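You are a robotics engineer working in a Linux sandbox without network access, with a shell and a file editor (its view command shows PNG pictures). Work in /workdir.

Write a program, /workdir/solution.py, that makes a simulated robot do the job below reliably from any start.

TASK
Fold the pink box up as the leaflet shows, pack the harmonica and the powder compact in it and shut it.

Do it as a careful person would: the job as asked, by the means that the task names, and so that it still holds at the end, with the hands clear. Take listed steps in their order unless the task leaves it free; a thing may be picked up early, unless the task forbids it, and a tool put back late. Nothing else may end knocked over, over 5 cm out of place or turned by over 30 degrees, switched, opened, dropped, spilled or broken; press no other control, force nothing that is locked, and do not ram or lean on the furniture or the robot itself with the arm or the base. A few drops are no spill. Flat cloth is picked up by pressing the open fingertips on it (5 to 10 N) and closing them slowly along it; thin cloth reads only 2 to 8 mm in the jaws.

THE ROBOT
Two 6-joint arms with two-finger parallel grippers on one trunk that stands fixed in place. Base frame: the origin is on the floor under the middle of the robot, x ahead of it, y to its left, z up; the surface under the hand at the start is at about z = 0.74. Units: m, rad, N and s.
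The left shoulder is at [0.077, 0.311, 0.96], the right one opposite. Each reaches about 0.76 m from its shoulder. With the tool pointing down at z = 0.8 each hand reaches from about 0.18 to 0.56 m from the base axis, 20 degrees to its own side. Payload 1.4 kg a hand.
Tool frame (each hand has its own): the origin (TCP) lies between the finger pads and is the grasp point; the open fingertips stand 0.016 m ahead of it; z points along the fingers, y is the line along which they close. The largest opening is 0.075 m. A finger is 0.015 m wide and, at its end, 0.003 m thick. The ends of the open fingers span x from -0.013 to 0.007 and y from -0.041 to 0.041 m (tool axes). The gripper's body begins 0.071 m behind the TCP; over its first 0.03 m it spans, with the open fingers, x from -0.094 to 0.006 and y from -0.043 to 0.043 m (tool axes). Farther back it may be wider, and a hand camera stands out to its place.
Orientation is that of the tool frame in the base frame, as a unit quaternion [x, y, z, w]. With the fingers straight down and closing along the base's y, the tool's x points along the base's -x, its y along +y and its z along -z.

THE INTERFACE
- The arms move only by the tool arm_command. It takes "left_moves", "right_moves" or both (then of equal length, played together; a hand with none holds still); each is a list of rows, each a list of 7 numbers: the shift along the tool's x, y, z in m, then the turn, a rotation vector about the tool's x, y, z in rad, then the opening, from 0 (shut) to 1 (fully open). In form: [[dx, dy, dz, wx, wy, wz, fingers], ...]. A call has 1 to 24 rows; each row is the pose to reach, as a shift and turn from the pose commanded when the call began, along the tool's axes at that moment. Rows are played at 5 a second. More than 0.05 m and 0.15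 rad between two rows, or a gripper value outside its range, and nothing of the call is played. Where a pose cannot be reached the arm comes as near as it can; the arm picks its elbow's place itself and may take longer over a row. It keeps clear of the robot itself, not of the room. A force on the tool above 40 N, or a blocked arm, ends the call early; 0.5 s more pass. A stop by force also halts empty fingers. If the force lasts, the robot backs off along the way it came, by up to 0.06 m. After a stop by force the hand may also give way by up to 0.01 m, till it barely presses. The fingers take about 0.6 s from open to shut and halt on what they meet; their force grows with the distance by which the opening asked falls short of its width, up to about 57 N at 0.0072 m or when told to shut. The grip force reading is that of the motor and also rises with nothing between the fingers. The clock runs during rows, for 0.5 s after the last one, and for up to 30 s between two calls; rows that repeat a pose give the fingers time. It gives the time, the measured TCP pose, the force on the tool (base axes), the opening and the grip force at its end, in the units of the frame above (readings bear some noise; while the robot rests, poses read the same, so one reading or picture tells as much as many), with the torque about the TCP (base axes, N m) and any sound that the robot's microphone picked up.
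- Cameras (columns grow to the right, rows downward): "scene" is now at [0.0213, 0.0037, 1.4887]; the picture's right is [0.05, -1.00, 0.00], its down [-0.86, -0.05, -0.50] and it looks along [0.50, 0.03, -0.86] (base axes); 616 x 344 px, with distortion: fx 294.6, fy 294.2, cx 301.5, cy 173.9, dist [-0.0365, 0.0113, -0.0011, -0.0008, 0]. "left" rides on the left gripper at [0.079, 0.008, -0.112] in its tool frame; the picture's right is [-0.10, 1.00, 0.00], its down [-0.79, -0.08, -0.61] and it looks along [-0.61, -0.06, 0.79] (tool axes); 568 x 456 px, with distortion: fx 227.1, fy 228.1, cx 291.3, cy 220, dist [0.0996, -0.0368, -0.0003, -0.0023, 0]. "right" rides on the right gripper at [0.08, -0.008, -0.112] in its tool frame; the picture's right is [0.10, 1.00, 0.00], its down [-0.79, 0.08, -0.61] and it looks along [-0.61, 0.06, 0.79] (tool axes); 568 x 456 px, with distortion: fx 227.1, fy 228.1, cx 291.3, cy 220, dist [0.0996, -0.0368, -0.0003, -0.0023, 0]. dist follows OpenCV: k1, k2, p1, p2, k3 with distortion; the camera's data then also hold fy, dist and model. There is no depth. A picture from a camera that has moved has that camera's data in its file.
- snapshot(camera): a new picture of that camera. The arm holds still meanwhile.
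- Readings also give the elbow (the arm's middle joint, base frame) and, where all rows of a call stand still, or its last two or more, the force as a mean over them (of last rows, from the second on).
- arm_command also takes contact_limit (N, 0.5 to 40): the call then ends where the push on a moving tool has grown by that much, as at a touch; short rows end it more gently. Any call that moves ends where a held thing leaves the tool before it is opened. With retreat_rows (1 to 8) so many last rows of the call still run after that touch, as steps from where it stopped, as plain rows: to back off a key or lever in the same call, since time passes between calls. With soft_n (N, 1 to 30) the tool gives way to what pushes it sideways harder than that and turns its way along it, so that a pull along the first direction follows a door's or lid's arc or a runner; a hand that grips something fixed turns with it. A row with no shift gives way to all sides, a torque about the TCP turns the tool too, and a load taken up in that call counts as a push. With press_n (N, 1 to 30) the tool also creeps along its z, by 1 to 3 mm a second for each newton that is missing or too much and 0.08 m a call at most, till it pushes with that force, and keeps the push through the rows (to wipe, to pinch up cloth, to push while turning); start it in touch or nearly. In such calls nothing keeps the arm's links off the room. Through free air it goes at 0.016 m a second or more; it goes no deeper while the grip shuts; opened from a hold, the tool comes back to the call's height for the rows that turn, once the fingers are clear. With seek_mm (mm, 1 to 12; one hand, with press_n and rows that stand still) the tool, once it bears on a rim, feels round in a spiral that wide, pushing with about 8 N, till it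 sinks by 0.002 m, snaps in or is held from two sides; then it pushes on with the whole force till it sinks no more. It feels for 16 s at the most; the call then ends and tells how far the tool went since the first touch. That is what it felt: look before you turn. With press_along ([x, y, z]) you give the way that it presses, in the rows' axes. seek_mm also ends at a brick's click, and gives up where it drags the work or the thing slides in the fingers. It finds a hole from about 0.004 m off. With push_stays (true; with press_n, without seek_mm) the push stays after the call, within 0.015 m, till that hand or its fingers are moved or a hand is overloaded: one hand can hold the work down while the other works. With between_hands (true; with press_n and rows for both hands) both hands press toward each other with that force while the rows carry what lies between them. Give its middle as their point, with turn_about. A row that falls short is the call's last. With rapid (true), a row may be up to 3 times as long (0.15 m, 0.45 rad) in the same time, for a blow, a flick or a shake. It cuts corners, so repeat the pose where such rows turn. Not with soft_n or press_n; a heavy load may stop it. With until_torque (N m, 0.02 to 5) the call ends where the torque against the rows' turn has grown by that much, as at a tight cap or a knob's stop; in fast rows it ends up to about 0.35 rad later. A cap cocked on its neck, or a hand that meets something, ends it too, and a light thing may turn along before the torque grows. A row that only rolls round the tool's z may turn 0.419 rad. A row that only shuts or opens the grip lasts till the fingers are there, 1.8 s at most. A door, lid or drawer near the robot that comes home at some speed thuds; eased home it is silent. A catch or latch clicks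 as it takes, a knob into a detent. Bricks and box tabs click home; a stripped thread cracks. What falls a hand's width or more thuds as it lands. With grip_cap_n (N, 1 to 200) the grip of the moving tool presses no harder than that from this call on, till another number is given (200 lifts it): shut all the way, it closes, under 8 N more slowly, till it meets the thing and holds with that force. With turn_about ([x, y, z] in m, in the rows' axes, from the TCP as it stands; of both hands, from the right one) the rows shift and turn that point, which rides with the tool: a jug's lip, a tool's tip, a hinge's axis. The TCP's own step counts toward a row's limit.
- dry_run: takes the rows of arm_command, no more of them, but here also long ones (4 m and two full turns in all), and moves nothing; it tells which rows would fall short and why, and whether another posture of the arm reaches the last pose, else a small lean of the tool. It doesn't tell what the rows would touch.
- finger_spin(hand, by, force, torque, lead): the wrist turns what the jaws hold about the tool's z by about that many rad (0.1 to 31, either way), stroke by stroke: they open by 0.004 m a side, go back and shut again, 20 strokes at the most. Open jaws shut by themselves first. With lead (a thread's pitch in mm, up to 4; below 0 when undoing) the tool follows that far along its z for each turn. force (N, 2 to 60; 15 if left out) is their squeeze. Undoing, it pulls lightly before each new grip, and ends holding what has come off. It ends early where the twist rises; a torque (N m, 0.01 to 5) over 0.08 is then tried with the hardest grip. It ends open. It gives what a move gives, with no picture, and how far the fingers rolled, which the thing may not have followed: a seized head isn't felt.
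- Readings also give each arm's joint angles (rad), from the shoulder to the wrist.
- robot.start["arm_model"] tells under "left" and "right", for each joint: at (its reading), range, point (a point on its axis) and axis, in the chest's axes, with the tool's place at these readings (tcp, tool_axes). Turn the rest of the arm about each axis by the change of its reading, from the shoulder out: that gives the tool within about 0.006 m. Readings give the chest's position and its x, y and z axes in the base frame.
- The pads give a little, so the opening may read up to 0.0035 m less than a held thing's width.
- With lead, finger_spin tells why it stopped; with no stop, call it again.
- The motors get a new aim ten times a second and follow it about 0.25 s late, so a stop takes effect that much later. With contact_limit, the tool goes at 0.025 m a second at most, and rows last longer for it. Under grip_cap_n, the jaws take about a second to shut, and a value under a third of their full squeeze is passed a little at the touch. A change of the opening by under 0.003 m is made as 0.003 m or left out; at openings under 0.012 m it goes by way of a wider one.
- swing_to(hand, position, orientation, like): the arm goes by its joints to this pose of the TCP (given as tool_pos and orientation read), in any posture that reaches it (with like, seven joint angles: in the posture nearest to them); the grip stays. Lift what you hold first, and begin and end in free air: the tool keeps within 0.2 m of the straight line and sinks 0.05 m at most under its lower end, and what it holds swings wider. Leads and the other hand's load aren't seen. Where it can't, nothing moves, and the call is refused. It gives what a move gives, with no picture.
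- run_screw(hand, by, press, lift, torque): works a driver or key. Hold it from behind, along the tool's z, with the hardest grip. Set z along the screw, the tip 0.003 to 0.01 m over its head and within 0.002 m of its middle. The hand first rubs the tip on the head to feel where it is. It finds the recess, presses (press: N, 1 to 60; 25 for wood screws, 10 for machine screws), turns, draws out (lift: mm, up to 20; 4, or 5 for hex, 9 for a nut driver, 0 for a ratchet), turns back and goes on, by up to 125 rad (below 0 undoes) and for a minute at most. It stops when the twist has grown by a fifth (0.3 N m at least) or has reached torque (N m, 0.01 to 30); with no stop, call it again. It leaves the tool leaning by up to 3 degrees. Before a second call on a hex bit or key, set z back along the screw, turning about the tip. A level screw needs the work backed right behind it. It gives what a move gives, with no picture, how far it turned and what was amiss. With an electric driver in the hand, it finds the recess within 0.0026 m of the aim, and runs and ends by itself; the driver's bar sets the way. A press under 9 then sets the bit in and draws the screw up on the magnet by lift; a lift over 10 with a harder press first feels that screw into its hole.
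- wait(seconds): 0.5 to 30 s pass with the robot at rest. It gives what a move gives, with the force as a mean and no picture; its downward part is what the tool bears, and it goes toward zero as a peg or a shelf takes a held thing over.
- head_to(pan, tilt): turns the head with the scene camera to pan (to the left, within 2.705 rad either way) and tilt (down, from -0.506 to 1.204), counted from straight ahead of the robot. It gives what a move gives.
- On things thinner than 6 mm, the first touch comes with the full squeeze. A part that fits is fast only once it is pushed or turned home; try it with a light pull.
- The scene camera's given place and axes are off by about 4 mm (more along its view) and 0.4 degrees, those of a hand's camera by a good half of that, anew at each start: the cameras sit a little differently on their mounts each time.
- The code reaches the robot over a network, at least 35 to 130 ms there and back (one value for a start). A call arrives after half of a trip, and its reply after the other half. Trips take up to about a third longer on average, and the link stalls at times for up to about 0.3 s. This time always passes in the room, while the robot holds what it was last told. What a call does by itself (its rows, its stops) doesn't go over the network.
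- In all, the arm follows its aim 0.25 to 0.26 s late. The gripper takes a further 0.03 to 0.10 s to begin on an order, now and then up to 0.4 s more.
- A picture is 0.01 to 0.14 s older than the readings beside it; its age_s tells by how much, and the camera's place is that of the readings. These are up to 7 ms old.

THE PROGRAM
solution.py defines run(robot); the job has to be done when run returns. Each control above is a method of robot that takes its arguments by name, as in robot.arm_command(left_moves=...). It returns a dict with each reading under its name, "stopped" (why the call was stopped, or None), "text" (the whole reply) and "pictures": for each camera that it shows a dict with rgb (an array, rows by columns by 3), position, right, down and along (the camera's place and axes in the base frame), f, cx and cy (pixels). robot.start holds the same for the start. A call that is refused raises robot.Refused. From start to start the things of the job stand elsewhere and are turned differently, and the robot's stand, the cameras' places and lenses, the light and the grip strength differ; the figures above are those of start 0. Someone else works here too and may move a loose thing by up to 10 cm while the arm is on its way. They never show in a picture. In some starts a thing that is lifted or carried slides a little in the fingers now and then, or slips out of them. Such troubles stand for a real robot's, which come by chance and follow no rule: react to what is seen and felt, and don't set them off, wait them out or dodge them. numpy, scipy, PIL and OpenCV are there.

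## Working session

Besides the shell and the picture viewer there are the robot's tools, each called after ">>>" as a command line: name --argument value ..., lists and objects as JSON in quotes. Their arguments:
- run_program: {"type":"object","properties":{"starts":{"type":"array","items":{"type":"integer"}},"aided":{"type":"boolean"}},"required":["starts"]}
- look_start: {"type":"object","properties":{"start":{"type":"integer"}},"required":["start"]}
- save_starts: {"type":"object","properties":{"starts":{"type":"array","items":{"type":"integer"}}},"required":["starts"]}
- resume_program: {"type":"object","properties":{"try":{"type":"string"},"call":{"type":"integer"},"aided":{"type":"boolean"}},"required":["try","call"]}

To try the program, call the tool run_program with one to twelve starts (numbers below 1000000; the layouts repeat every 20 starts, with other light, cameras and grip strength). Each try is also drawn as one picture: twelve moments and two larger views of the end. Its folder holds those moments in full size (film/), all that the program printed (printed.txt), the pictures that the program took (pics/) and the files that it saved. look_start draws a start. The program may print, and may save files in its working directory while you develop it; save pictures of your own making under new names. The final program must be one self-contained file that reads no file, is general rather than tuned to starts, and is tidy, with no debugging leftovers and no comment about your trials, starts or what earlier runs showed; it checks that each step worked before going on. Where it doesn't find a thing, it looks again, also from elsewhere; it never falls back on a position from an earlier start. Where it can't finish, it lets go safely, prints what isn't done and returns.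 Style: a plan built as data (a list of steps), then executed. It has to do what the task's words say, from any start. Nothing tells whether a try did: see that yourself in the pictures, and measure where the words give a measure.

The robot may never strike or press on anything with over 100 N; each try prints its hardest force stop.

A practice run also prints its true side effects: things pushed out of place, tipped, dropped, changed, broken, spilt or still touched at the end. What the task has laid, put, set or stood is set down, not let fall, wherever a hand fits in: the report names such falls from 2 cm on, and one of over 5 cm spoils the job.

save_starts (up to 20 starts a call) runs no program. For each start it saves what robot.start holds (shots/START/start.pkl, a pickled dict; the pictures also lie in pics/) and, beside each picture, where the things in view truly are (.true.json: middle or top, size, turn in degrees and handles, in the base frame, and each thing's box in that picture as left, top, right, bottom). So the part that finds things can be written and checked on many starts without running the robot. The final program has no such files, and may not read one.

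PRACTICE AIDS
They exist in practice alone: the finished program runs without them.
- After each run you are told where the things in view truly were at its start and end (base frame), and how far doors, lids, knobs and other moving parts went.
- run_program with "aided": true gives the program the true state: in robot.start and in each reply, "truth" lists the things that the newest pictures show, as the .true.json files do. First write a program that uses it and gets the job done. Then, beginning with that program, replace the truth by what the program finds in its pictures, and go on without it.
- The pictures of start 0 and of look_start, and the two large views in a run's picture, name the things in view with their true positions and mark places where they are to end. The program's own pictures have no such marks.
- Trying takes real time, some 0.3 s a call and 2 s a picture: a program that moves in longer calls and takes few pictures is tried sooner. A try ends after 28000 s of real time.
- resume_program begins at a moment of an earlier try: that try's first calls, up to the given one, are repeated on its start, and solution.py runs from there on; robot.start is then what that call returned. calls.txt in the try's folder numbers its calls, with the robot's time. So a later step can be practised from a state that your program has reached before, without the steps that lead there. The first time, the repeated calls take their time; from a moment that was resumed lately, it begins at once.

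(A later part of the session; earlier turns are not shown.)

```bash
cd /workdir; cat src/i_lid.py src/e_belief.py; cat dev/y1.py dev/wrap.py dev/x1.py dev/mk.sh
```

```text
# ---------------------------------------------------------------- the lid

def front_grip(gap=0.0, press=0.0):
    """Astride the double front wall; the push bears on the floor of the box."""
    return Pose((30, -33, 28), frame(-UP, V), gap, (0, 40, TIP), -press * UP)


def hold_front(job, hand):
    """Pinches the double front wall and presses the box onto the table."""
    around = front_grip(gap=50)
    job.hands.travel(hand, around.shifted(120 * UP))
    job.hands.move(hand, around.shifted(60 * UP))
    job.check(hand)
    job.hands.move(hand, around, mm=14)
    job.hands.move(hand, front_grip(), rest=2)
    if not 6 < job.hands.gap(hand) < 13:
        raise Trouble("the jaws missed the front wall")
    if not is_at(job, job.work_place, 12):
        slide_held(job, hand)
    job.hands.move(hand, job.hands.pose(hand, front_grip().point, job.hands.goal[hand]).but(push=-18 * UP))


def slide_held(job, hand):
    """Slides the box to its work place by the wall that a hand holds."""
    grip = job.hands.pose(hand, front_grip().point).but(gap=0)
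    job.hands.move(hand, grip, carried(grip, *way_to(job, job.work_place)), mm=10, degrees=2.5, rest=1)
    job.belief.reset(PART["box"], job.work_place, (0.01, 0.01, 0.08))
    if not job.look("scene", 16):
        raise Trouble("the box did not follow the hand")


def raise_lid(job, hand):
    """Lifts the back wall and the lid by a wing, which turns between the lightly shut jaws."""
    def grip(back, gap=0.0, lift=0.0):
        angles = {**job.belief.angles(), "back": back, "lid": 0.03 * back, "wing-": 97}
        slant = np.radians(0.95 * back)
        pose = on_panel(angles, "wing-", (-115, 205), (np.cos(slant), -np.sin(slant)), 1, gap)
        return pose.but(push=lift * leaning(-V, 165 - back))

    job.hands.travel(hand, grip(0, 40).shifted(80 * UP))
    job.hands.move(hand, grip(0, 40).shifted(35 * UP))
    job.check(hand)
    job.hands.move(hand, grip(0, 40), mm=14)
    job.hands.move(hand, grip(0), rest=4, grip_cap_n=16)
    job.hands.move(hand, *[grip(back, 0, 2.5) for back in range(0, 65, 16)], mm=14, rest=1)
    held = job.hands.gap(hand) > 0.8
    job.hands.move(hand, grip(50, 0, 1), grip(32), mm=14)
    job.hands.move(hand, grip(32, 30), back_off(grip(32, 30), 70), mm=14, grip_cap_n=200)
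    if not held:
        raise Trouble("the wing slipped from the jaws")
    job.expect("back", 18, 4)
    job.hands.park(hand)
    job.check("scene")


def on_lid(back, lid, lean, ahead=0.0, down=0.0):
    """The shut fingertips on the lid's outer face, pushing toward the front and down."""
    R, t = panel_poses({**dict.fromkeys(CREASES, 0), "back": back, "lid": lid})["lid"]
    return Pose(R @ (15, 246, -1.5) + t, frame(leaning(-V, lean), V), 0, push=-ahead * V - down * UP)


def tip_lid(job, hand):
    """Pushes the back wall upright and the lid over, till the wings are about to go in."""
    def at_edge(back, lean, clear=0.0):
        R, t = panel_poses({**dict.fromkeys(CREASES, 0), "back": back})["lid"]
        return Pose(R @ (15, 282 + clear, 0) + t, frame(leaning(-V, lean), V), 0, (0, -10, TIP - 22))

    back = job.angle("back")
    job.hands.travel(hand, at_edge(back, 22, 35).shifted(80 * UP))
    job.hands.move(hand, at_edge(back, 22, 0).shifted(35 * V), at_edge(back, 30), mm=14)
    job.hands.move(hand, at_edge(back + 12, 38), at_edge(45, 48), mm=14)
    job.hands.move(hand, on_lid(60, 3, 55, 0.8, -0.5), on_lid(75, 4, 55, 1.2, -0.3), on_lid(90, 9, 55, 1.6, 0),
                   on_lid(90, 20, 52, 1.8, 0.3), on_lid(90, 28, 50, 1.6, 0.5), mm=14, rest=1)


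def brace(lean, gap, height, ahead=1.3):
    """The outer fingertip against the front wall, the inner one clear of it."""
    return Pose((30, -78, height), frame(leaning(V, lean), V), gap, (0, -gap / 2, TIP), ahead * V)


def shut_lid(job, hand):
    """Lowers the lid while the other hand braces the box and tucks the flap in, and presses it home."""
    hands, helper, braced = job.hands, OTHER[hand], brace(55, 27, 47)
    hands.move(helper, brace(0, 10, 28).but(gap=0))
    hands.move(helper, brace(0, 10, 28), brace(0, 22, 34), brace(10, 27, 45), braced, mm=6, degrees=5)
    halfway = on_lid(90, 50, 48, 1.6, 2)
    hands.move(hand, on_lid(90, 37, 50, 2.1, 1.6), halfway, mm=6, rest=1)
    sag = hands.pose(hand).at - halfway.at
    slid = (hands.pose(helper, braced.point).at - braced.at) * V

    def lowered(lid, lean, ahead, down):
        pose = on_lid(90, lid, lean, ahead, down)
        return pose.but(at=pose.at + slid - sag * UP)

    tuck = Pose(slid + (25, -55, 90), braced.axes, 0, push=1.5 * V)
    hands.move(hand, lowered(56, 47, 1.2, 2.2), mm=6)
    hands.move(helper, back_off(braced, 44), tuck.shifted(-50 * V), mm=10)
    hands.move(hand, lowered(64, 46, 1.1, 2.4), mm=6, rest=1)
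    hands.move(helper, tuck, mm=5, rest=1)
    hands.move(hand, lowered(69, 45, 1.3, 2.7), mm=5)
    hands.move(helper, tuck.but(at=tuck.at - (0, 3, 14)), mm=5)
    hands.move(hand, lowered(76, 44, 1.5, 3), mm=5, rest=1)
    hands.move(helper, tuck.shifted((0, -55, 0)))
    hands.move(hand, lowered(88, 40, 1.5, 4), mm=5, rest=1)
    hands.move(hand, on_lid(90, 90, 40, 2, 12), rest=2)
    hands.move(hand, on_lid(90, 90, 40), on_lid(90, 90, 40).shifted(60 * UP), mm=8)
    hands.park(helper)
    hands.park(hand)
    job.hold = None
    for name, angle, sigma in (("back", 88, 2), ("lid", 88, 8), ("flap", 88, 1)):
        job.expect(name, angle, sigma)
    job.belief.loosen(PART["box"], (0.008, 0.015, 0.05))
    job.check("scene")

# ---------------------------------------------------------------- what the robot believes

def state_layout():
    """Name -> slice of the estimated state, and each part's first uncertainty (m, rad; folds in degrees)."""
    flaw = np.r_[np.radians([1.5, 2.5, 2.5, 2.5, 2, 2]), [0.007] * 3, np.radians([0.5, 0.5])]
    parts = {"box": [0.02, 0.02, 0.1], "folds": [0.01] * len(CREASES), "slack": np.radians([0.15] * 6),
             "left": flaw, "right": flaw,
             "left camera": [0.002, 0.002, 0.005] + [0.005] * 3,
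             "right camera": [0.002, 0.002, 0.005] + [0.005] * 3,
             "scene camera": [0.004, 0.004, 0.008] + [0.007] * 3}
    ends = np.cumsum([len(part) for part in parts.values()])
    return ({name: slice(end - len(part), end) for (name, part), end in zip(parts.items(), ends)},
            np.concatenate(list(parts.values())))


PART, FIRST_SIGMA = state_layout()
FOLD = {name: PART["folds"].start + i for i, name in enumerate(CREASES)}


class Belief:
    """A Gaussian estimate of the box's place and folds, and of the errors of the arms and cameras."""

    def __init__(self, start):
        self.arms = {hand: Arm(start, hand) for hand in HANDS}
        self.mean, self.cov = np.zeros(len(FIRST_SIGMA)), np.diag(FIRST_SIGMA ** 2)
        self.mounts = {}
        for hand in HANDS:
            R = Rotation.from_quat(start[hand + "_orientation"]).as_matrix()
            axes, place = View(start["pictures"][hand]).place
            self.mounts[hand] = (R.T @ axes, R.T @ (place - start[hand + "_tool_pos"]))

    def flaw(self, hand):
        return self.mean[PART[hand]]

    def box(self, state=None):
        x, y, yaw = (self.mean if state is None else state)[PART["box"]]
        return turn(UP, yaw), np.array([x, y, TABLE])

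    def angles(self, state=None):
        return dict(zip(CREASES, (self.mean if state is None else state)[PART["folds"]]))

    def reset(self, index, value, sigma):
        """Forgets what was known about a part of the state."""
        self.mean[index] = value
        self.cov[index, :] = 0
        self.cov[:, index] = 0
        self.loosen(index, sigma)

    def loosen(self, index, sigma):
        index = np.arange(len(self.mean))[index]
        self.cov[index, index] += np.square(sigma)

    def mounted(self, camera, place, state):
        """A camera's axes and place, corrected for how it sits on its mount."""
        error = state[PART[camera + " camera"]]
        return place[0] @ from_rotvec(error[3:]), place[1] + place[0] @ error[:3]

    def camera(self, camera, view, q, state):
        """Where the camera truly was, in the base frame, when it took the view."""
        if camera == "scene":
            return self.mounted(camera, view.place, state)
        R, place = self.arms[camera].pose(q + state[PART["slack"]], state[PART[camera]])
        axes, offset = self.mounted(camera, self.mounts[camera], state)
        return R @ axes, place + R @ offset

    def model(self, camera, view, q):
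        def in_camera(state):
            axes, place = self.camera(camera, view, q, state)
            B, centre = self.box(state)
            R, t = axes.T @ B, axes.T @ (centre - place) * 1000
            angles = self.angles(state)
            return {name: (R @ r, R @ s + t) for name, (r, s) in panel_poses(angles).items()}, angles
        return in_camera

    def see(self, camera, view, q, widest):
        """Takes in a view of the box, whose outline is sought within so many pixels. False if it does not fit."""
        self.reset(PART["slack"], 0, FIRST_SIGMA[PART["slack"]])
        reaches = [reach for reach in (32, 24, 16, 10, 6, 4, 3, 3) if reach <= widest]
        mean, cov, agree, sought = view.fit(self.model(camera, view, q), self.mean, self.cov, reaches)
        if len(agree) < max(25, 0.38 * sought):
            return False
        self.mean, self.cov = mean, cov
        return True

    def evidence(self, camera, view, q, folds):
        """From -1 to 1: how well a view bears out the believed folds, as against these."""
        other = self.mean.copy()
        other[[FOLD[name] for name in folds]] = list(folds.values())
        believed, rival = (view.draw_box(*self.model(camera, view, q)(state), scale=1)[0] for state in (self.mean, other))
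        votes = (believed - rival) * view.card_or_wood
        return votes.sum() / max(abs(votes).sum(), 30)

    def see_fingertips(self, hand, views):
        """Corrects a hand camera's mount by where the open fingertips show in its pictures."""
        bright = np.median([view.bright for view in views], 0).astype(np.float32)
        for side in (-1, 1):
            def pixel(state):
                axes, offset = self.mounted(hand, self.mounts[hand], state)
                return views[0].pixels((np.array([6, side * 38.6, 16]) - offset * 1000) @ axes)

            found = dark_tip(bright, pixel(self.mean))
            if found is not None:
                steps = 1e-3 * FIRST_SIGMA
                slope = np.array([pixel(self.mean + e) - pixel(self.mean) for e in np.diag(steps)]).T / steps
                gain = self.cov @ slope.T @ np.linalg.inv(slope @ self.cov @ slope.T + 0.4 ** 2 * np.eye(2))
                self.mean = self.mean + gain @ (found - pixel(self.mean))
                self.cov = self.cov - gain @ slope @ self.cov

    def search_box(self, view):
        """Seeks the box all over the table in a scene picture, by its silhouette. True if it is there."""
        place = self.camera("scene", view, None, self.mean)
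        signs = view.from_above(view.card_or_wood, place)
        state, best = self.mean.copy(), (0, None)
        model = self.model("scene", view, None)
        for turns in (np.arange(-np.pi, np.pi, 0.12), np.arange(-0.1, 0.11, 0.025)):
            state[PART["box"]] = centre = (0.38, 0, 0) if best[1] is None else best[1]
            best = (0, None)
            for yaw in centre[2] + turns:
                state[PART["box"].stop - 1] = yaw
                shape = (view.from_above(view.draw_box(*model(state), scale=1)[0], place) > 0.5).astype(np.uint8)
                pattern = 2.0 * shape - cv2.dilate(shape, np.ones((9, 9)))
                scores = cv2.matchTemplate(np.pad(signs, 70), pattern.astype(np.float32), cv2.TM_CCORR)
                shift = (np.array(np.unravel_index(scores.argmax(), scores.shape)) - 70) * MAP_CELL
                score = scores.max() / max(abs(pattern).sum(), 1)
                if score > best[0]:
                    best = (score, (*(centre[:2] + shift), yaw))
            if best[0] < 0.35:
                return False
        self.reset(PART["box"], best[1], FIRST_SIGMA[PART["box"]])
        return True
ATTEMPTS=2; MAXCALLS=600
def run(robot): dev_run(robot)

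# ================================================================ DEV WRAPPER
import pickle, glob, time, traceback
exec(open('/workdir/dev/col.py').read().replace('K.fk(q)','K(q)'))
np.set_printoptions(precision=1, suppress=True, linewidth=200, legacy='1.25')
MOCK=globals().get('MOCK',False)
TRUE={'side+':'right side','side-':'left side','front ear+':'right front ear','front ear-':'left front ear','back ear+':'right back ear','back ear-':'left back ear','front':'front wall','rim':'wall top','inner':'inner wall','back':'back wall','lid':'lid','flap':'lid flap','wing+':'right lid wing','wing-':'left lid wing'}
BRIEF={n:n.replace('front ear','fe').replace('back ear','be').replace('side','s').replace('wing','w') for n in TRUE}
LOG=open('log.txt','w',buffering=1) if not MOCK else None
def log(*a):
    if LOG: LOG.write(' '.join(map(str,a))+'\n')
class Spy:
    def __init__(s,robot,n=0): s.robot=robot; s.start=robot.start; s.Refused=robot.Refused; s.n=n; s.truth=robot.start.get('truth',[]); s.log=[]
    def __getattr__(s,name):
        def f(**k):
            if s.n>MAXCALLS: raise RuntimeError('too many calls')
            try: o=getattr(s.robot,name)(**k); s.n+=1
            except s.Refused as e: log('  REFUSED',name,str(e)[:200]); raise
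            if name=='swing_to': log(f'  #{s.n} swing_to',k['hand'],np.round((np.array(o[k['hand']+'_tool_pos'])-k['position'])*1000),)
            if name=='snapshot': s.truth=o.get('truth',[])
            for l in o.get('text','').split('\n'):
                if any(w in l for w in ('sound','heard','out of reach','meet','click','thud')): log(f'  #{s.n} !',l[:150])
            if o.get('stopped'): log(f'  #{s.n} STOP',o['stopped'][:150])
            s.last=o; return o
        return f
def true_state(truth):
    a={}; box=None
    for t in truth:
        if t['name']=='pink box': box=t
        for n,tn in TRUE.items():
            if t['name']=='pink box '+tn: a[n]=t['now']
    return box,a
def tell(job,tag='',est=True):
    box,a=true_state(job.robot.truth); b=job.belief; e=b.angles(); s=f'#{job.robot.n} {tag}'
    if box: s+=f" box({box['centre'][0]*1000:.0f},{box['centre'][1]*1000:.0f},{box['yaw']:.0f}"+(f",tilt{box['tilt']}" if box['tilt'] else '')+')'
    if box and est: s+=' err'+str((b.mean[:3]-[*box['centre'][:2],np.radians(box['yaw'])])*[1000,1000,57.3])
    if not box and est: s+=' bel'+str(b.mean[:3]*[1000,1000,57.3])+''.join(f' {BRIEF[n]}={e[n]:.0f}' for n in e if abs(e[n]-job.__dict__.setdefault('tolde',{}).get(n,0))>2); job.tolde=e
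    old=job.__dict__.setdefault('told',{})
    for n in a:
        if abs(a[n]-old.get(n,0))>1.5 or est and abs(a[n]-e[n])>4: s+=f' {BRIEF[n]}={a[n]:.0f}'+(f'/{e[n]:.0f}' if est else ''); old[n]=a[n]
    for t in job.robot.truth:
        if t['name'] in('harmonica','powder compact'):
            c=np.array(t['centre'])*1000
            if np.linalg.norm(c-old.get(t['name'],0))>2: s+=f" {t['name'][:4]}{np.round(c)}y{t['yaw']:.0f}"+(f"t{t['tilt']}" if t.get('tilt') else ''); old[t['name']]=c
    log(s)
def peek(job,tag='',cam='scene'):
    if not MOCK: job.robot.snapshot(camera=cam); tell(job,tag,False)
def where(job,h,tag='',point=(0,0,16)):
    H=job.hands; p=H.pose(h,point); g=H.pose(h,point,H.goal[h])
    if not MOCK: log(f'#{job.robot.n} {tag} {h[0]} at',np.round(p.at).astype(int),'off',np.round(p.at-g.at).astype(int),'o',np.round(np.degrees(to_rotvec(p.axes@g.axes.T))).astype(int),'F',np.round(job.belief.box()[0].T@H.reading[h+'_force']).astype(int),f"gap {H.gap(h):.1f} g{H.reading[h+'_grip_force']:.0f}")
_see=Belief.see; _fit=View.fit
def fit(self,*a):
    global QUALITY; r=_fit(self,*a); QUALITY=(len(r[2]),r[3]); return r
View.fit=fit
def see(self,camera,view,q,widest):
    prior=(self.mean.copy(),self.cov.copy()); ag=_see(self,camera,view,q,widest)
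    JOB.robot.log.append(dict(n=JOB.robot.n,camera=camera,q=q,prior=prior,mean=self.mean.copy(),agree=ag,widest=widest,pic={k:v for k,v in JOB.robot.last['pictures'][camera].items() if k!='rgb'},truth=JOB.robot.truth))
    tell(JOB,f'{camera[0]}{QUALITY}'+('' if ag else ' REJECTED'))
    return ag
Belief.see=see
def logged(owner,name,fmt=lambda r:r):
    f=getattr(owner,name) if owner else globals()[name]
    def g(*a,**k): r=f(*a,**k); log('   ',name,fmt(r)); return r
    setattr(owner,name,g) if owner else globals().__setitem__(name,g)
_mm=lambda r:None if r is None else r*(1000,1000,57.3)
logged(None,'best_grasp',lambda g:(round(np.degrees(np.arctan2(g.heading[1],g.heading[0]))),g.pitch,g.roll)); logged(Thing,'seek',_mm); logged(None,'free_spot',_mm); logged(None,'middle_of_table',lambda r:round(r*1000)); logged(Belief,'evidence',lambda r:round(float(r),2))
def hand_points(g):
    P=[(x,s*(g/2+t),z) for s in(-1,1) for z in(8,0,-15,-30,-42) for x in(6,np.interp(-z,[-16,15,30,42],[-6,-35,-55,-94])) for t in(0,3+(16-z)*.364*(x>0))]
    return np.array(P+[(x,y,z) for x in(6,-94) for y in(-43,43) for z in(-55,-100)]+[(x,y,z) for x in(62,100) for y in(-21,21) for z in(-100,-130)],float)
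WORST={}; WHY={}; OFFSET=np.zeros(3)
CLUTTER=np.array([[458,676,335,625,78],[458,676,-555,-265,52],[500,640,-520,-300,80],[220,450,407,600,44],[300,370,480,540,60],[220,436,-550,-320,32],[270,400,-490,-385,60],[680,800,-440,470,40],[705,800,-440,470,100],[740,800,-440,470,170],[780,900,-440,470,300]])
def gap_clutter(b,P):
    C=(np.vstack([b[0],P])-(0,0,TABLE))*1000-OFFSET; r=np.r_[b[1]*1000,np.zeros(len(P))]
    d=np.maximum(CLUTTER[:,None,[0,2,4]]*(1,1,-9)-C,C-CLUTTER[:,None,[1,3,4]])
    D=np.linalg.norm(np.maximum(d,0),axis=2)+np.minimum(d.max(2),0)-r; k,i=np.unravel_index(D.argmin(),D.shape); global CULPRIT; CULPRIT=(k,i-len(b[1]),np.round(C[i]+OFFSET)); return D.min()
def check(H,hand,path):
    def bl(h,q,g): return balls(lambda q:H.arms[h].pose(q,H.belief.flaw(h))[::-1],q,g/75)
    o=bl(OTHER[hand],H.goal[OTHER[hand]],H.opening[OTHER[hand]])
    for q,load,g in path:
        b=bl(hand,q,g); lead=load/STIFFNESS; lead=lead*.1/max(.1,np.linalg.norm(H.arms[hand].pose(q+lead)[1]-H.arms[hand].pose(q)[1])); bc=bl(hand,q+lead,g); R,p=H.arms[hand].pose(q,H.belief.flaw(hand)); arm=H.arms[hand]; c=q+load/STIFFNESS
        for k,v in(('clutter',gap_clutter(b,p+hand_points(g)@R.T/1000)),('arms',min(gap_arms(b,o),gap_arms(bc,o))*1000),('stand',min(gap_stand(b),gap_stand(bc))*1000),('table',min((hand_points(g)@R.T)[:,2].min()+(p[2]-TABLE)*1000+8,(b[0][-7:,2]-b[1][-7:]-TABLE).min()*1000)),('limit',min((c-arm.low).min(),(arm.high-c).min())*573)):
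            if v<WORST.get(k,999)-.5: P=H.pose(hand,q=q); WHY[k]=f"{hand[0]} at{np.round(P.at)} z{np.round(P.axes[:,2]*100)} g{g:.0f} "+(f"box{CULPRIT[0]} {hand_points(g)[CULPRIT[1]] if CULPRIT[1]>=0 else CULPRIT[1]} {CULPRIT[2]}" if k=='clutter' else f'{gap_stand(b)*1000:.0f}' if k=='stand' else '')
            WORST[k]=min(WORST.get(k,999),round(v))
if MOCK:
    _play=Hands.play
    def play(self,paths,**k): [check(self,h,p) for h,p in paths.items()]; return _play(self,paths,**k)
    Hands.play=play
    _solve=Hands.solve
    def solve(self,hand,pose,seed=None):
        r=_solve(self,hand,pose,seed); k='miss' if pose.at[2]<95 else 'high'; WORST[k]=min(WORST.get(k,999),-round(r[2])); return r
    Hands.solve=solve
    Hands.gap=lambda s,h:s.reading[h+"_finger_gap"]*1000+9
    Job.snap=lambda s,c:setattr(s,'sight',(c,None,None)); Job.viewpoint=lambda s:None
    Belief.see=lambda *a:True; Belief.see_fingertips=lambda *a:None; Belief.evidence=lambda *a:1.0
    holds=lambda *a:True; print=lambda *a:None; _n=[0]
    def is_packed(*a): _n[0]+=1; return _n[0]%2==0
    def clutter_map(job):
        P=MAP_POINTS*1000-OFFSET; return np.any([(P[...,0]>c[0])&(P[...,0]<c[1])&(P[...,1]>c[2])&(P[...,1]<c[3]) for c in CLUTTER],0).astype(np.uint8)
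    PLACES={}
    def seek(s,*a): return PLACES[s.name]
    Thing.seek=seek
    def make_room(job,place,drift): job.work_place=(place+(0.038+OFFSET[1]/1000)*np.array(drift))*(1,1,np.pi/180)
    Hands.clicks=property(lambda s:2,lambda s,v:None)
    def search(self,view): t=true_state(JOB.robot.truth)[0]; self.mean[:3]=[*t['centre'][:2],np.radians(t['yaw'])]; return True
    Belief.search_box=search
def save_state(job,i):
    H=job.hands
    pickle.dump(dict(i=i,start=job.first,mean=job.belief.mean,cov=job.belief.cov,H={k:getattr(H,k) for k in('aim','goal','load','way','trim','opening','reading','clicks')},hold=next((k for k,v in globals().items() if v is job.hold and v is not None),None),
        job={k:v for k,v in job.__dict__.items() if k not in('robot','belief','hands','sight','first','hold')}),open(f'state_{job.robot.n}.pkl','wb'))
PEEK=(); STEP=0; LAST=99; MAXCALLS=640
def dev_run(robot,resume=None,first=None):
    global JOB,STEP
    spy=Spy(robot); i0=0
    if resume:
        S=pickle.load(open(glob.glob(f'/workdir/runs/{resume[0]}*/state_{resume[1]}.pkl')[0],'rb')); spy.start=S['start']; spy.n=resume[1]; i0=S['i'] if first is None else first
    JOB=job=Job(spy); job.first=spy.start
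    if resume:
        job.belief.mean,job.belief.cov=S['mean'],S['cov']; job.hands.__dict__.update(S['H']); job.__dict__.update(S['job']); job.hold=globals()[S['hold']] if S.get('hold') else None
    try:
        for STEP in range(i0,min(len(PLAN),LAST+1)):
            log(f'== {STEP} {PLAN[STEP].goal} @{spy.n} t={job.hands.reading["clock"]}'); save_state(job,STEP)
            if not achieve(job,PLAN[STEP]): print('GAVE UP',STEP); break
        else: log(f'== end @{spy.n} t={job.hands.reading["clock"]}'); save_state(job,STEP+1); print('reached the end',spy.n)
        withdraw(job); peek(job,'final')
    except Exception as e: print('CRASH in',STEP,traceback.format_exc()[-700:])
    pickle.dump(spy.log,open('looks.pkl','wb'))
if not MOCK:
    import builtins,sys
    def print(*a): log('PRINT',*a); builtins.print(f'#{JOB.robot.n}',*a)
    _move=Hands.move
    def move(self,hand,*poses,**k):
        f=sys._getframe(1); name=f.f_code.co_name
        for part in [[p] for p in poses] if name in SPLIT else [poses]:
            try: _move(self,hand,*part,**k)
            finally: where(JOB,hand,f'{name}:{f.f_lineno-f.f_code.co_firstlineno}',part[-1].point)
            if name in SPLIT or STEP in PEEK and part[-1].at[2]<150 and name not in('let_go','touch_down'): peek(JOB,'   ',hand if name in HANDCAM else 'scene')
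    Hands.move=move
    _both=Hands.move_both
    def both(self,poses,mm):
        try: _both(self,poses,mm)
        finally: [where(JOB,h,'both'+str(np.round(p.push).astype(int))) for h,p in poses.items()]
    Hands.move_both=both
SPLIT=HANDCAM=()
LAST=13; ATTEMPTS=1; HANDCAM=SPLIT=('roll_in','bear_down')
def bear_down(job,hand):
    H=job.hands; here=H.pose(hand).at[2]
    H.move(hand,astride_front(here),rest=1,grip_cap_n=6)
    H.move(hand,astride_front(here-4).but(push=-8*UP),mm=2,rest=1)
    H.move(hand,astride_front(here-8).but(push=-10*UP),mm=2,rest=1)
    H.move(hand,astride_front(here-8,13),rest=2)
    H.move(hand,astride_front(here-8,30),rest=2,grip_cap_n=200)
def withdraw(job): pass
def run(robot): dev_run(robot,('083_start24',254))
#!/bin/bash
cd /workdir; cat src/*.py dev/wrap.py "$@" > solution.py
```

```bash
cd /workdir; cat src/j_things.py; cat src/d_arm.py
```

```text
# ---------------------------------------------------------------- the things to pack

FINE_CELL = 0.0015


def harmonica_regions(along, across):
    return (along < 43) & (across < 10), (along < 68) & (across < 32) & ((along > 50) | (across > 15))


def compact_regions(along, across):
    radius = np.hypot(along, across)
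    return (radius > 16) & (radius < 24), (radius > 29) & (radius < 46)


def mean_over(image, region):
    """The mean of an image over a region, for each place of the region within it."""
    return cv2.matchTemplate(image, (region / region.sum()).astype(np.float32), cv2.TM_CCORR)


@dataclass(frozen=True)
class Thing:
    """A thing to pack: its size (mm), how it looks, the hand that takes it, and its berth and heading in the box.

    `mark` maps its top's colour in a view; `regions` gives where that colour is and the ground around it."""
    name: str
    length: float
    width: float
    height: float
    mark: object
    regions: object
    hand: str
    berth: tuple
    heading: np.ndarray

    @property
    def round(self):
        return self.length == self.width

    def seek(self, view, camera, centre, half, floor=0.0):
        """Its (x, y, yaw) within a rectangle, or None; camera is the true place of the view's camera."""
        points = level_grid(centre, np.add(half, 0.072), FINE_CELL, (floor + self.height) / 1000)
        marks = view.from_above(self.mark(view), camera, points)
        ground = view.from_above(abs(view.card_or_wood), camera, points) * (1 - marks)
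        x, y = np.mgrid[-47:48, -47:48] * FINE_CELL * 1000

        def match(yaw):
            along, across = np.cos(yaw) * x + np.sin(yaw) * y, np.cos(yaw) * y - np.sin(yaw) * x
            top, around = self.regions(abs(along), abs(across))
            free = np.minimum(mean_over(ground, around & (across > 0)), mean_over(ground, around & (across < 0)))
            scores = gaussian_filter(mean_over(marks, top) * free, 1.0)
            i, j = np.unravel_index(scores.argmax(), scores.shape)
            return scores[i, j], *points[i + 47, j + 47, :2], yaw

        best = match(0.0)
        for turns in () if self.round else (np.arange(0.15, np.pi, 0.15), np.arange(-0.12, 0.13, 0.03)):
            best = max(best, *map(match, best[3] + turns))
        return np.array(best[1:]) if best[0] > 0.55 else None


HARMONICA = Thing("harmonica", 102, 27, 19, View.steel, harmonica_regions, "left", (0, 29), U)
COMPACT = Thing("powder compact", 56, 56, 17, View.enamel, compact_regions, "right", (0, -25), V)
THINGS = (HARMONICA, COMPACT)
# How high over the ground the fingertips hold a thing (mm), and how hard (N).
GRIP_HEIGHT, GRIP_FORCE = 4.5, 24
# The height (mm) that large things on the table are taken to have.
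CLUTTER_HEIGHT = 80


def locate(job, thing):
    for view in head_views(job):
        place = thing.seek(view, job.viewpoint(), (0.45, 0.03), (0.27, 0.44))
        if place is not None:
            return place
    raise Trouble(f"the {thing.name} is not to be seen")


def map_cells(points):
    """Row and column, in the map of the table, of points in the base frame."""
    return (points[..., :2] - MAP_POINTS[0, 0, :2]) / MAP_CELL


def clutter_map(job):
    """The cells in which the last picture shows something else than table or card."""
    view = job.sight[1]
    other = view.from_above(view.card_or_wood == 0, job.viewpoint()) > 0.5
    return cv2.morphologyEx(other.astype(np.uint8), cv2.MORPH_OPEN, np.ones((4, 4)))


def card_edges(job):
    """Points on the edges of the box as it is folded now, in box axes."""
    poses = panel_poses(job.belief.angles()).values()
    R, t = (np.array([pose[i] for pose in poses])[EDGE_PANEL] for i in (0, 1))
    return np.einsum("nij,nj->ni", R, EDGE_POINT) + t


def height_map(job):
    """How high (mm) a hand had better stay over each cell, for the box and the large things in the last picture."""
    large = cv2.morphologyEx(clutter_map(job), cv2.MORPH_OPEN, np.ones((17, 17)))
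    heights, edges, (B, centre) = large * float(CLUTTER_HEIGHT), card_edges(job), job.belief.box()
    cells = np.clip(np.round(map_cells(centre + edges @ B.T / 1000)), 0, np.subtract(heights.shape, 1))
    np.maximum.at(heights, tuple(cells.astype(int).T), edges[:, 2])
    return 8 + grey_dilation(heights, structure=-12 * np.maximum(np.hypot(*np.mgrid[-6:7, -6:7]) - 1, 0))


def hand_outline(gap):
    """Points on the underside of the fingers, of the gripper's body and of the camera, in tool axes."""
    fingers = [(x, side * (gap / 2 + FINGER + 0.36 * (TIP - z) * (x > 0)), z) for side in (-1, 1)
               for z, back in ((0, -20), (-15, -35), (-30, -55), (-36, -75), (-42, -94)) for x in (6, back)]
    body = [(x, y, -55) for x in (6, -44, -94) for y in (-43, 0, 43)]
    return np.array(fingers + body + [(x, y, -100) for x in (62, 100) for y in (-21, 21)])


@dataclass(frozen=True)
class Grasp:
    """A way to hold a thing that lies at (x, y, yaw): the fingers lean by `pitch` to the heading, by `roll` to its left."""
    thing: Thing
    place: np.ndarray
    heading: np.ndarray
    pitch: float
    roll: float = 0

    def axes(self, heading):
        return turn(heading, np.radians(self.roll)) @ frame(leaning(heading, self.pitch), np.cross(UP, heading))

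    def pose(self, job, spare=0.0):
        """The jaws about the thing, so many mm wider than it."""
        along = turn(UP, self.place[2])[:, 0]
        axes = self.axes(self.heading if self.thing.round else along * np.sign(along @ self.heading))
        gap = min(self.thing.width + spare, WIDE)
        height = GRIP_HEIGHT + gap / 2 * abs(axes[2, 1])
        return job.on_table(np.r_[self.place[:2], TABLE + height / 1000], axes, gap=gap, point=(-2, 0, TIP))

    def crowding(self, job, heights):
        """How deep (mm) the hand dips into a map of heights, with a little more for its lean."""
        pose, (B, centre) = self.pose(job, 32), job.belief.box()
        points = pose.at + (hand_outline(pose.gap) - pose.point) @ pose.axes.T
        dips = map_coordinates(heights, map_cells(centre + points @ B.T / 1000).T, order=1) - points[:, 2]
        return max(dips.max(), 0) + 0.05 * self.pitch + 0.2 * abs(self.roll)


def best_grasp(job, thing, place, heights, pitches=(8, 16, 24)):
    """The grasp that the arm reaches and that keeps the hand off what stands around."""
    yaws = np.radians(range(0, 360, 20)) if thing.round else place[2] + np.array([0, np.pi])
    grasps = [Grasp(thing, place, turn(UP, yaw)[:, 0], pitch, roll) for yaw in yaws for pitch in pitches
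              for roll in ((0,) if thing.round else range(-21, 22, 7))]
    costs, best, least = [grasp.crowding(job, heights) for grasp in grasps], None, np.inf
    for i in np.argsort(costs):
        if costs[i] < least:
            pose = grasps[i].pose(job)
            cost = costs[i] + 3 * job.hands.strain(thing.hand, pose) + job.hands.strain(thing.hand, pose.shifted(130 * UP)) / 3
            best, least = (grasps[i], cost) if cost < least else (best, least)
    return best


def holds(job, thing):
    return abs(job.hands.gap(thing.hand) - thing.width) < 10


def check_held(job, thing):
    if not holds(job, thing):
        raise Trouble(f"the {thing.name} is not in the jaws")


def take(job, thing, place, heights):
    """Looks at a thing from close by, till it is right under the hand, and grips it."""
    hands, hand, grasp = job.hands, thing.hand, best_grasp(job, thing, place, heights)
    for _ in range(4):
        hands.travel(hand, grasp.pose(job, 50).shifted(125 * UP))
        hands.move(hand, grasp.pose(job, 50).shifted(65 * UP))
        place = thing.seek(job.snap(hand), job.viewpoint(), grasp.place[:2], (0.11, 0.11))
        if place is None:
            raise Trouble(f"the {thing.name} is not where it was")
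        if np.linalg.norm(place[:2] - grasp.place[:2]) < 0.02 and abs(np.sin(place[2] - grasp.place[2])) < 0.3:
            break
        hands.move(hand, grasp.pose(job, 50).shifted(125 * UP))
        grasp = best_grasp(job, thing, place, heights)
    else:
        raise Trouble(f"the {thing.name} does not stay put")
    grasp = replace(grasp, place=place)
    around, grip = grasp.pose(job, 32), grasp.pose(job).but(gap=0)
    hands.move(hand, around.shifted(24 * UP), mm=14)
    hands.learn_trim(hand)
    hands.move(hand, around, mm=6)
    job.taken = grasp
    hands.move(hand, grip.but(gap=thing.width + 4), grip, rest=3, grip_cap_n=GRIP_FORCE)
    check_held(job, thing)


def carry(job, pose, height):
    """Lifts what was taken so high (mm) and brings it over a pose."""
    thing = job.taken.thing
    here = job.hands.pose(thing.hand, pose.point).but(gap=0)
    job.hands.move(thing.hand, here.shifted((height - here.at[2]) * UP), mm=14)
    check_held(job, thing)
    job.hands.travel(thing.hand, pose.but(gap=0).shifted(height * UP))
    check_held(job, thing)


def set_down(job, pose):
    """Lowers what was taken till it lies, lets go of it and takes the hand up."""
    hands, thing, pose = job.hands, job.taken.thing, pose.but(gap=0)
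    hand, free = thing.hand, pose.but(gap=thing.width + 14)
    hands.move(hand, pose.shifted(16 * UP), mm=14)
    hands.learn_trim(hand)
    check_held(job, thing)
    hands.move(hand, pose.but(push=-1.5 * UP), mm=4, rest=1)
    hands.move(hand, free.but(gap=thing.width), free, rest=2, grip_cap_n=200)
    job.taken = None
    hands.move(hand, free.shifted(30 * UP), free.shifted(110 * UP), mm=14)


def over_all(job):
    """A height (mm) at which a carried thing clears the box and the clutter."""
    return 30 + max(card_edges(job)[:, 2].max(), CLUTTER_HEIGHT)


def put_back(job):
    """Lays a thing that is still in the jaws where it was taken."""
    if job.taken and holds(job, job.taken.thing):
        carry(job, job.taken.pose(job), over_all(job))
        set_down(job, job.taken.pose(job))
    job.taken = None


def is_packed(job, thing, place):
    """Whether a thing lies within the box, out of the way of the wings and the flap."""
    B, centre = job.belief.box()
    half = (thing.length - thing.width) / 2 * B.T @ turn(UP, place[2])[:, 0]
    extent = abs(B.T @ (np.r_[place[:2], TABLE] - centre) * 1000 - 2 * V) + abs(half) + thing.width / 2
    return extent[0] < 72 and extent[1] < 64


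def pack(job, thing):
    place = locate(job, thing)
    if is_packed(job, thing, place):
        return
    job.check("scene")
    take(job, thing, place, height_map(job))
    berth = Pose((*thing.berth, CARD + GRIP_HEIGHT), replace(job.taken, roll=0).axes(thing.heading), 0, (-2, 0, TIP))
    carry(job, berth, over_all(job))
    job.hands.move(thing.hand, berth.shifted(88 * UP))
    job.check(thing.hand)
    set_down(job, berth)
    job.hands.park(thing.hand)
    job.check("scene")
    if not is_packed(job, thing, locate(job, thing)):
        raise Trouble(f"the {thing.name} does not lie in the box")


# ---------------------------------------------------------------- room to work

def clearance(taken):
    """The distance in mm from each cell of a map to the nearest taken one."""
    return cv2.distanceTransform((taken == 0).astype(np.uint8), cv2.DIST_L2, 5) * MAP_CELL * 1000


def middle_of_table(job):
    """The y halfway between whatever stands to the left and to the right of the box."""
    x, y = MAP_POINTS[:, 0, 0], MAP_POINTS[0, :, 1]
    blocked = median_filter(clutter_map(job)[(x > 0.48) & (x < 0.62)].mean(0), 25) > 0.55
    centre = job.belief.mean[1]
    return (y[blocked & (y > centre)].min(initial=0.5) + y[blocked & (y < centre)].max(initial=-0.5)) / 2


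def swept_map(job, goal):
    """The cells that the box covers at a goal, and those that it crosses on its way there."""
    start, covers = job.belief.mean[PART["box"]], []
    for share in np.linspace(0, 1, 9):
        x, y, yaw = start + share * np.r_[goal[:2] - start[:2], way_to(job, goal)[1]]
        covers.append(np.zeros(MAP_POINTS.shape[:2], np.uint8))
        for name, (R, t) in panel_poses(job.belief.angles()).items():
            corners = (np.pad(PANELS[name][3][0], ((0, 0), (0, 1))) @ R.T + t) @ turn(UP, yaw).T / 1000 + (x, y, 0)
            cv2.fillConvexPoly(covers[-1], np.round(map_cells(corners)[:, ::-1]).astype(np.int32), 1)
    return covers[-1] | (np.max(covers, 0) & (clearance(covers[0]) > 6))


def free_spot(job, thing, place):
    """Where to put a thing that is in the way of the box's next move; None if it may stay."""
    def room(distances, spots):
        half = (thing.length - thing.width) / 2000 * np.stack([np.cos(spots[:, 2]), np.sin(spots[:, 2])], 1)
        return np.min([map_coordinates(distances, map_cells(spots[:, :2] + k * half).T, order=1)
                       for k in (-1, 0, 1)], 0) - thing.width / 2

    from_box = clearance(swept_map(job, job.work_place))
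    if room(from_box, place[None])[0] > 18:
        return None
    clutter = clutter_map(job) & (np.linalg.norm(MAP_POINTS[..., :2] - place[:2], axis=2) > thing.length / 2000 + 0.02)
    spots = np.array([(*point[:2], yaw) for point in level_grid(place[:2], (0.16, 0.16), 0.008).reshape(-1, 3)
                      for yaw in np.radians([0, 45, 90, 135])])
    reach = np.linalg.norm(spots[:, :2] - job.belief.arms[thing.hand].points[0][:2], axis=1)
    lack = np.maximum(28 - room(from_box, spots), 0) + 0.6 * np.maximum(45 - room(clearance(clutter), spots), 0)
    cost = lack + 400 * np.maximum(reach - 0.55, 0) + 50 * np.linalg.norm(spots[:, :2] - place[:2], axis=1)
    return spots[np.argmin(cost + 1000 * (spots[:, 0] < 0.45))]


def make_room(job, place, drift):
    """Chooses the box's next work place and sets aside what is in its way.

    The place is (x, y, yaw in degrees), and drifts so much for each m that the table's middle lies to the left."""
    next(head_views(job))
    job.work_place = (place + np.clip(middle_of_table(job), -0.07, 0.14) * np.array(drift)) * (1, 1, np.pi / 180)
    for thing in THINGS:
        for _ in range(3):
            place = locate(job, thing)
            spot = free_spot(job, thing, place)
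            if spot is None:
                break
            heights = height_map(job)
            take(job, thing, place, heights)
            pose = best_grasp(job, thing, spot, heights, [job.taken.pitch]).pose(job)
            carry(job, pose, over_all(job))
            set_down(job, pose)

# ---------------------------------------------------------------- the arms

JOINTS = [0, 1, 3, 4, 5, 6]
STIFFNESS = np.array([80.0, 80.0, 80.0, 10.0, 10.0, 10.0])
FRICTION_LAG = np.array([0.003, 0.012, 0.006, 0.0045, 0.0065, 0.005])
NO_FLAW = np.zeros(11)


class Arm:
    """Kinematics of one arm. A flaw holds its joints' offsets, and the shift and tilt of its foot."""

    def __init__(self, start, hand):
        model = start["arm_model"][hand]
        chest, axes = np.array(start["chest position"]), np.array(start["chest axes"]).T
        self.zero = np.array(model["at"])[JOINTS]
        self.low, self.high = np.array(model["range"])[JOINTS].T
        self.points = np.array(model["point"])[JOINTS] @ axes.T + chest
        self.axes = [unit(axes @ model["axis"][j]) for j in JOINTS]
        self.tool = (Rotation.from_matrix(axes @ np.array(model["tool_axes"]).T).as_matrix(),
                     axes @ model["tcp"] + chest)

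    def chain(self, q):
        """Tool axes, tool place and Jacobian at the joint angles q."""
        R, t, points, axes = np.eye(3), np.zeros(3), [], []
        for point, axis, angle in zip(self.points, self.axes, q - self.zero):
            points.append(R @ point + t)
            axes.append(R @ axis)
            R = R @ turn(axis, angle)
            t = points[-1] - R @ point
        place, axes = R @ self.tool[1] + t, np.array(axes)
        return R @ self.tool[0], place, np.vstack([np.cross(axes, place - points).T, axes.T])

    def pose(self, q, flaw=NO_FLAW):
        R, place, _ = self.chain(q + flaw[:6])
        tilt = from_rotvec([*flaw[9:11], 0])
        return tilt @ R, self.points[0] + tilt @ (place - self.points[0]) + flaw[6:9]

    def solve(self, R, place, seed, flaw=NO_FLAW):
        """Joint readings that put the tool there, or as near as they can, and the miss in m."""
        tilt = from_rotvec([*flaw[9:11], 0])
        R, place = tilt.T @ R, self.points[0] + tilt.T @ (place - flaw[6:9] - self.points[0])
        q, weight = np.array(seed, float), np.array([1, 1, 1, 0.1, 0.1, 0.1])
        for _ in range(60):
            now, at, jacobian = self.chain(q + flaw[:6])
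            miss = weight * np.r_[place - at, to_rotvec(R @ now.T)]
            damping = np.sqrt(1e-5 + 0.06 * np.linalg.norm(miss)) * np.eye(6)
            step = lsq_linear(np.vstack([weight[:, None] * jacobian, damping]), np.r_[miss, np.zeros(6)],
                              (self.low + 0.03 - q, self.high - 0.03 - q), method="bvls").x
            if abs(step).max() < 2e-4:
                break
            q = q + step
        return q, np.linalg.norm(miss)

    def solve_afresh(self, R, place, flaw=NO_FLAW):
        ahead = place - self.points[0]
        heading = -np.arctan2(ahead[1], ahead[0])
        return min((self.solve(R, place, [heading, 0.6, 1.7, 0.8, 1.57, roll], flaw) for roll in (-1.2, 1.2)),
                   key=lambda found: found[1])
```

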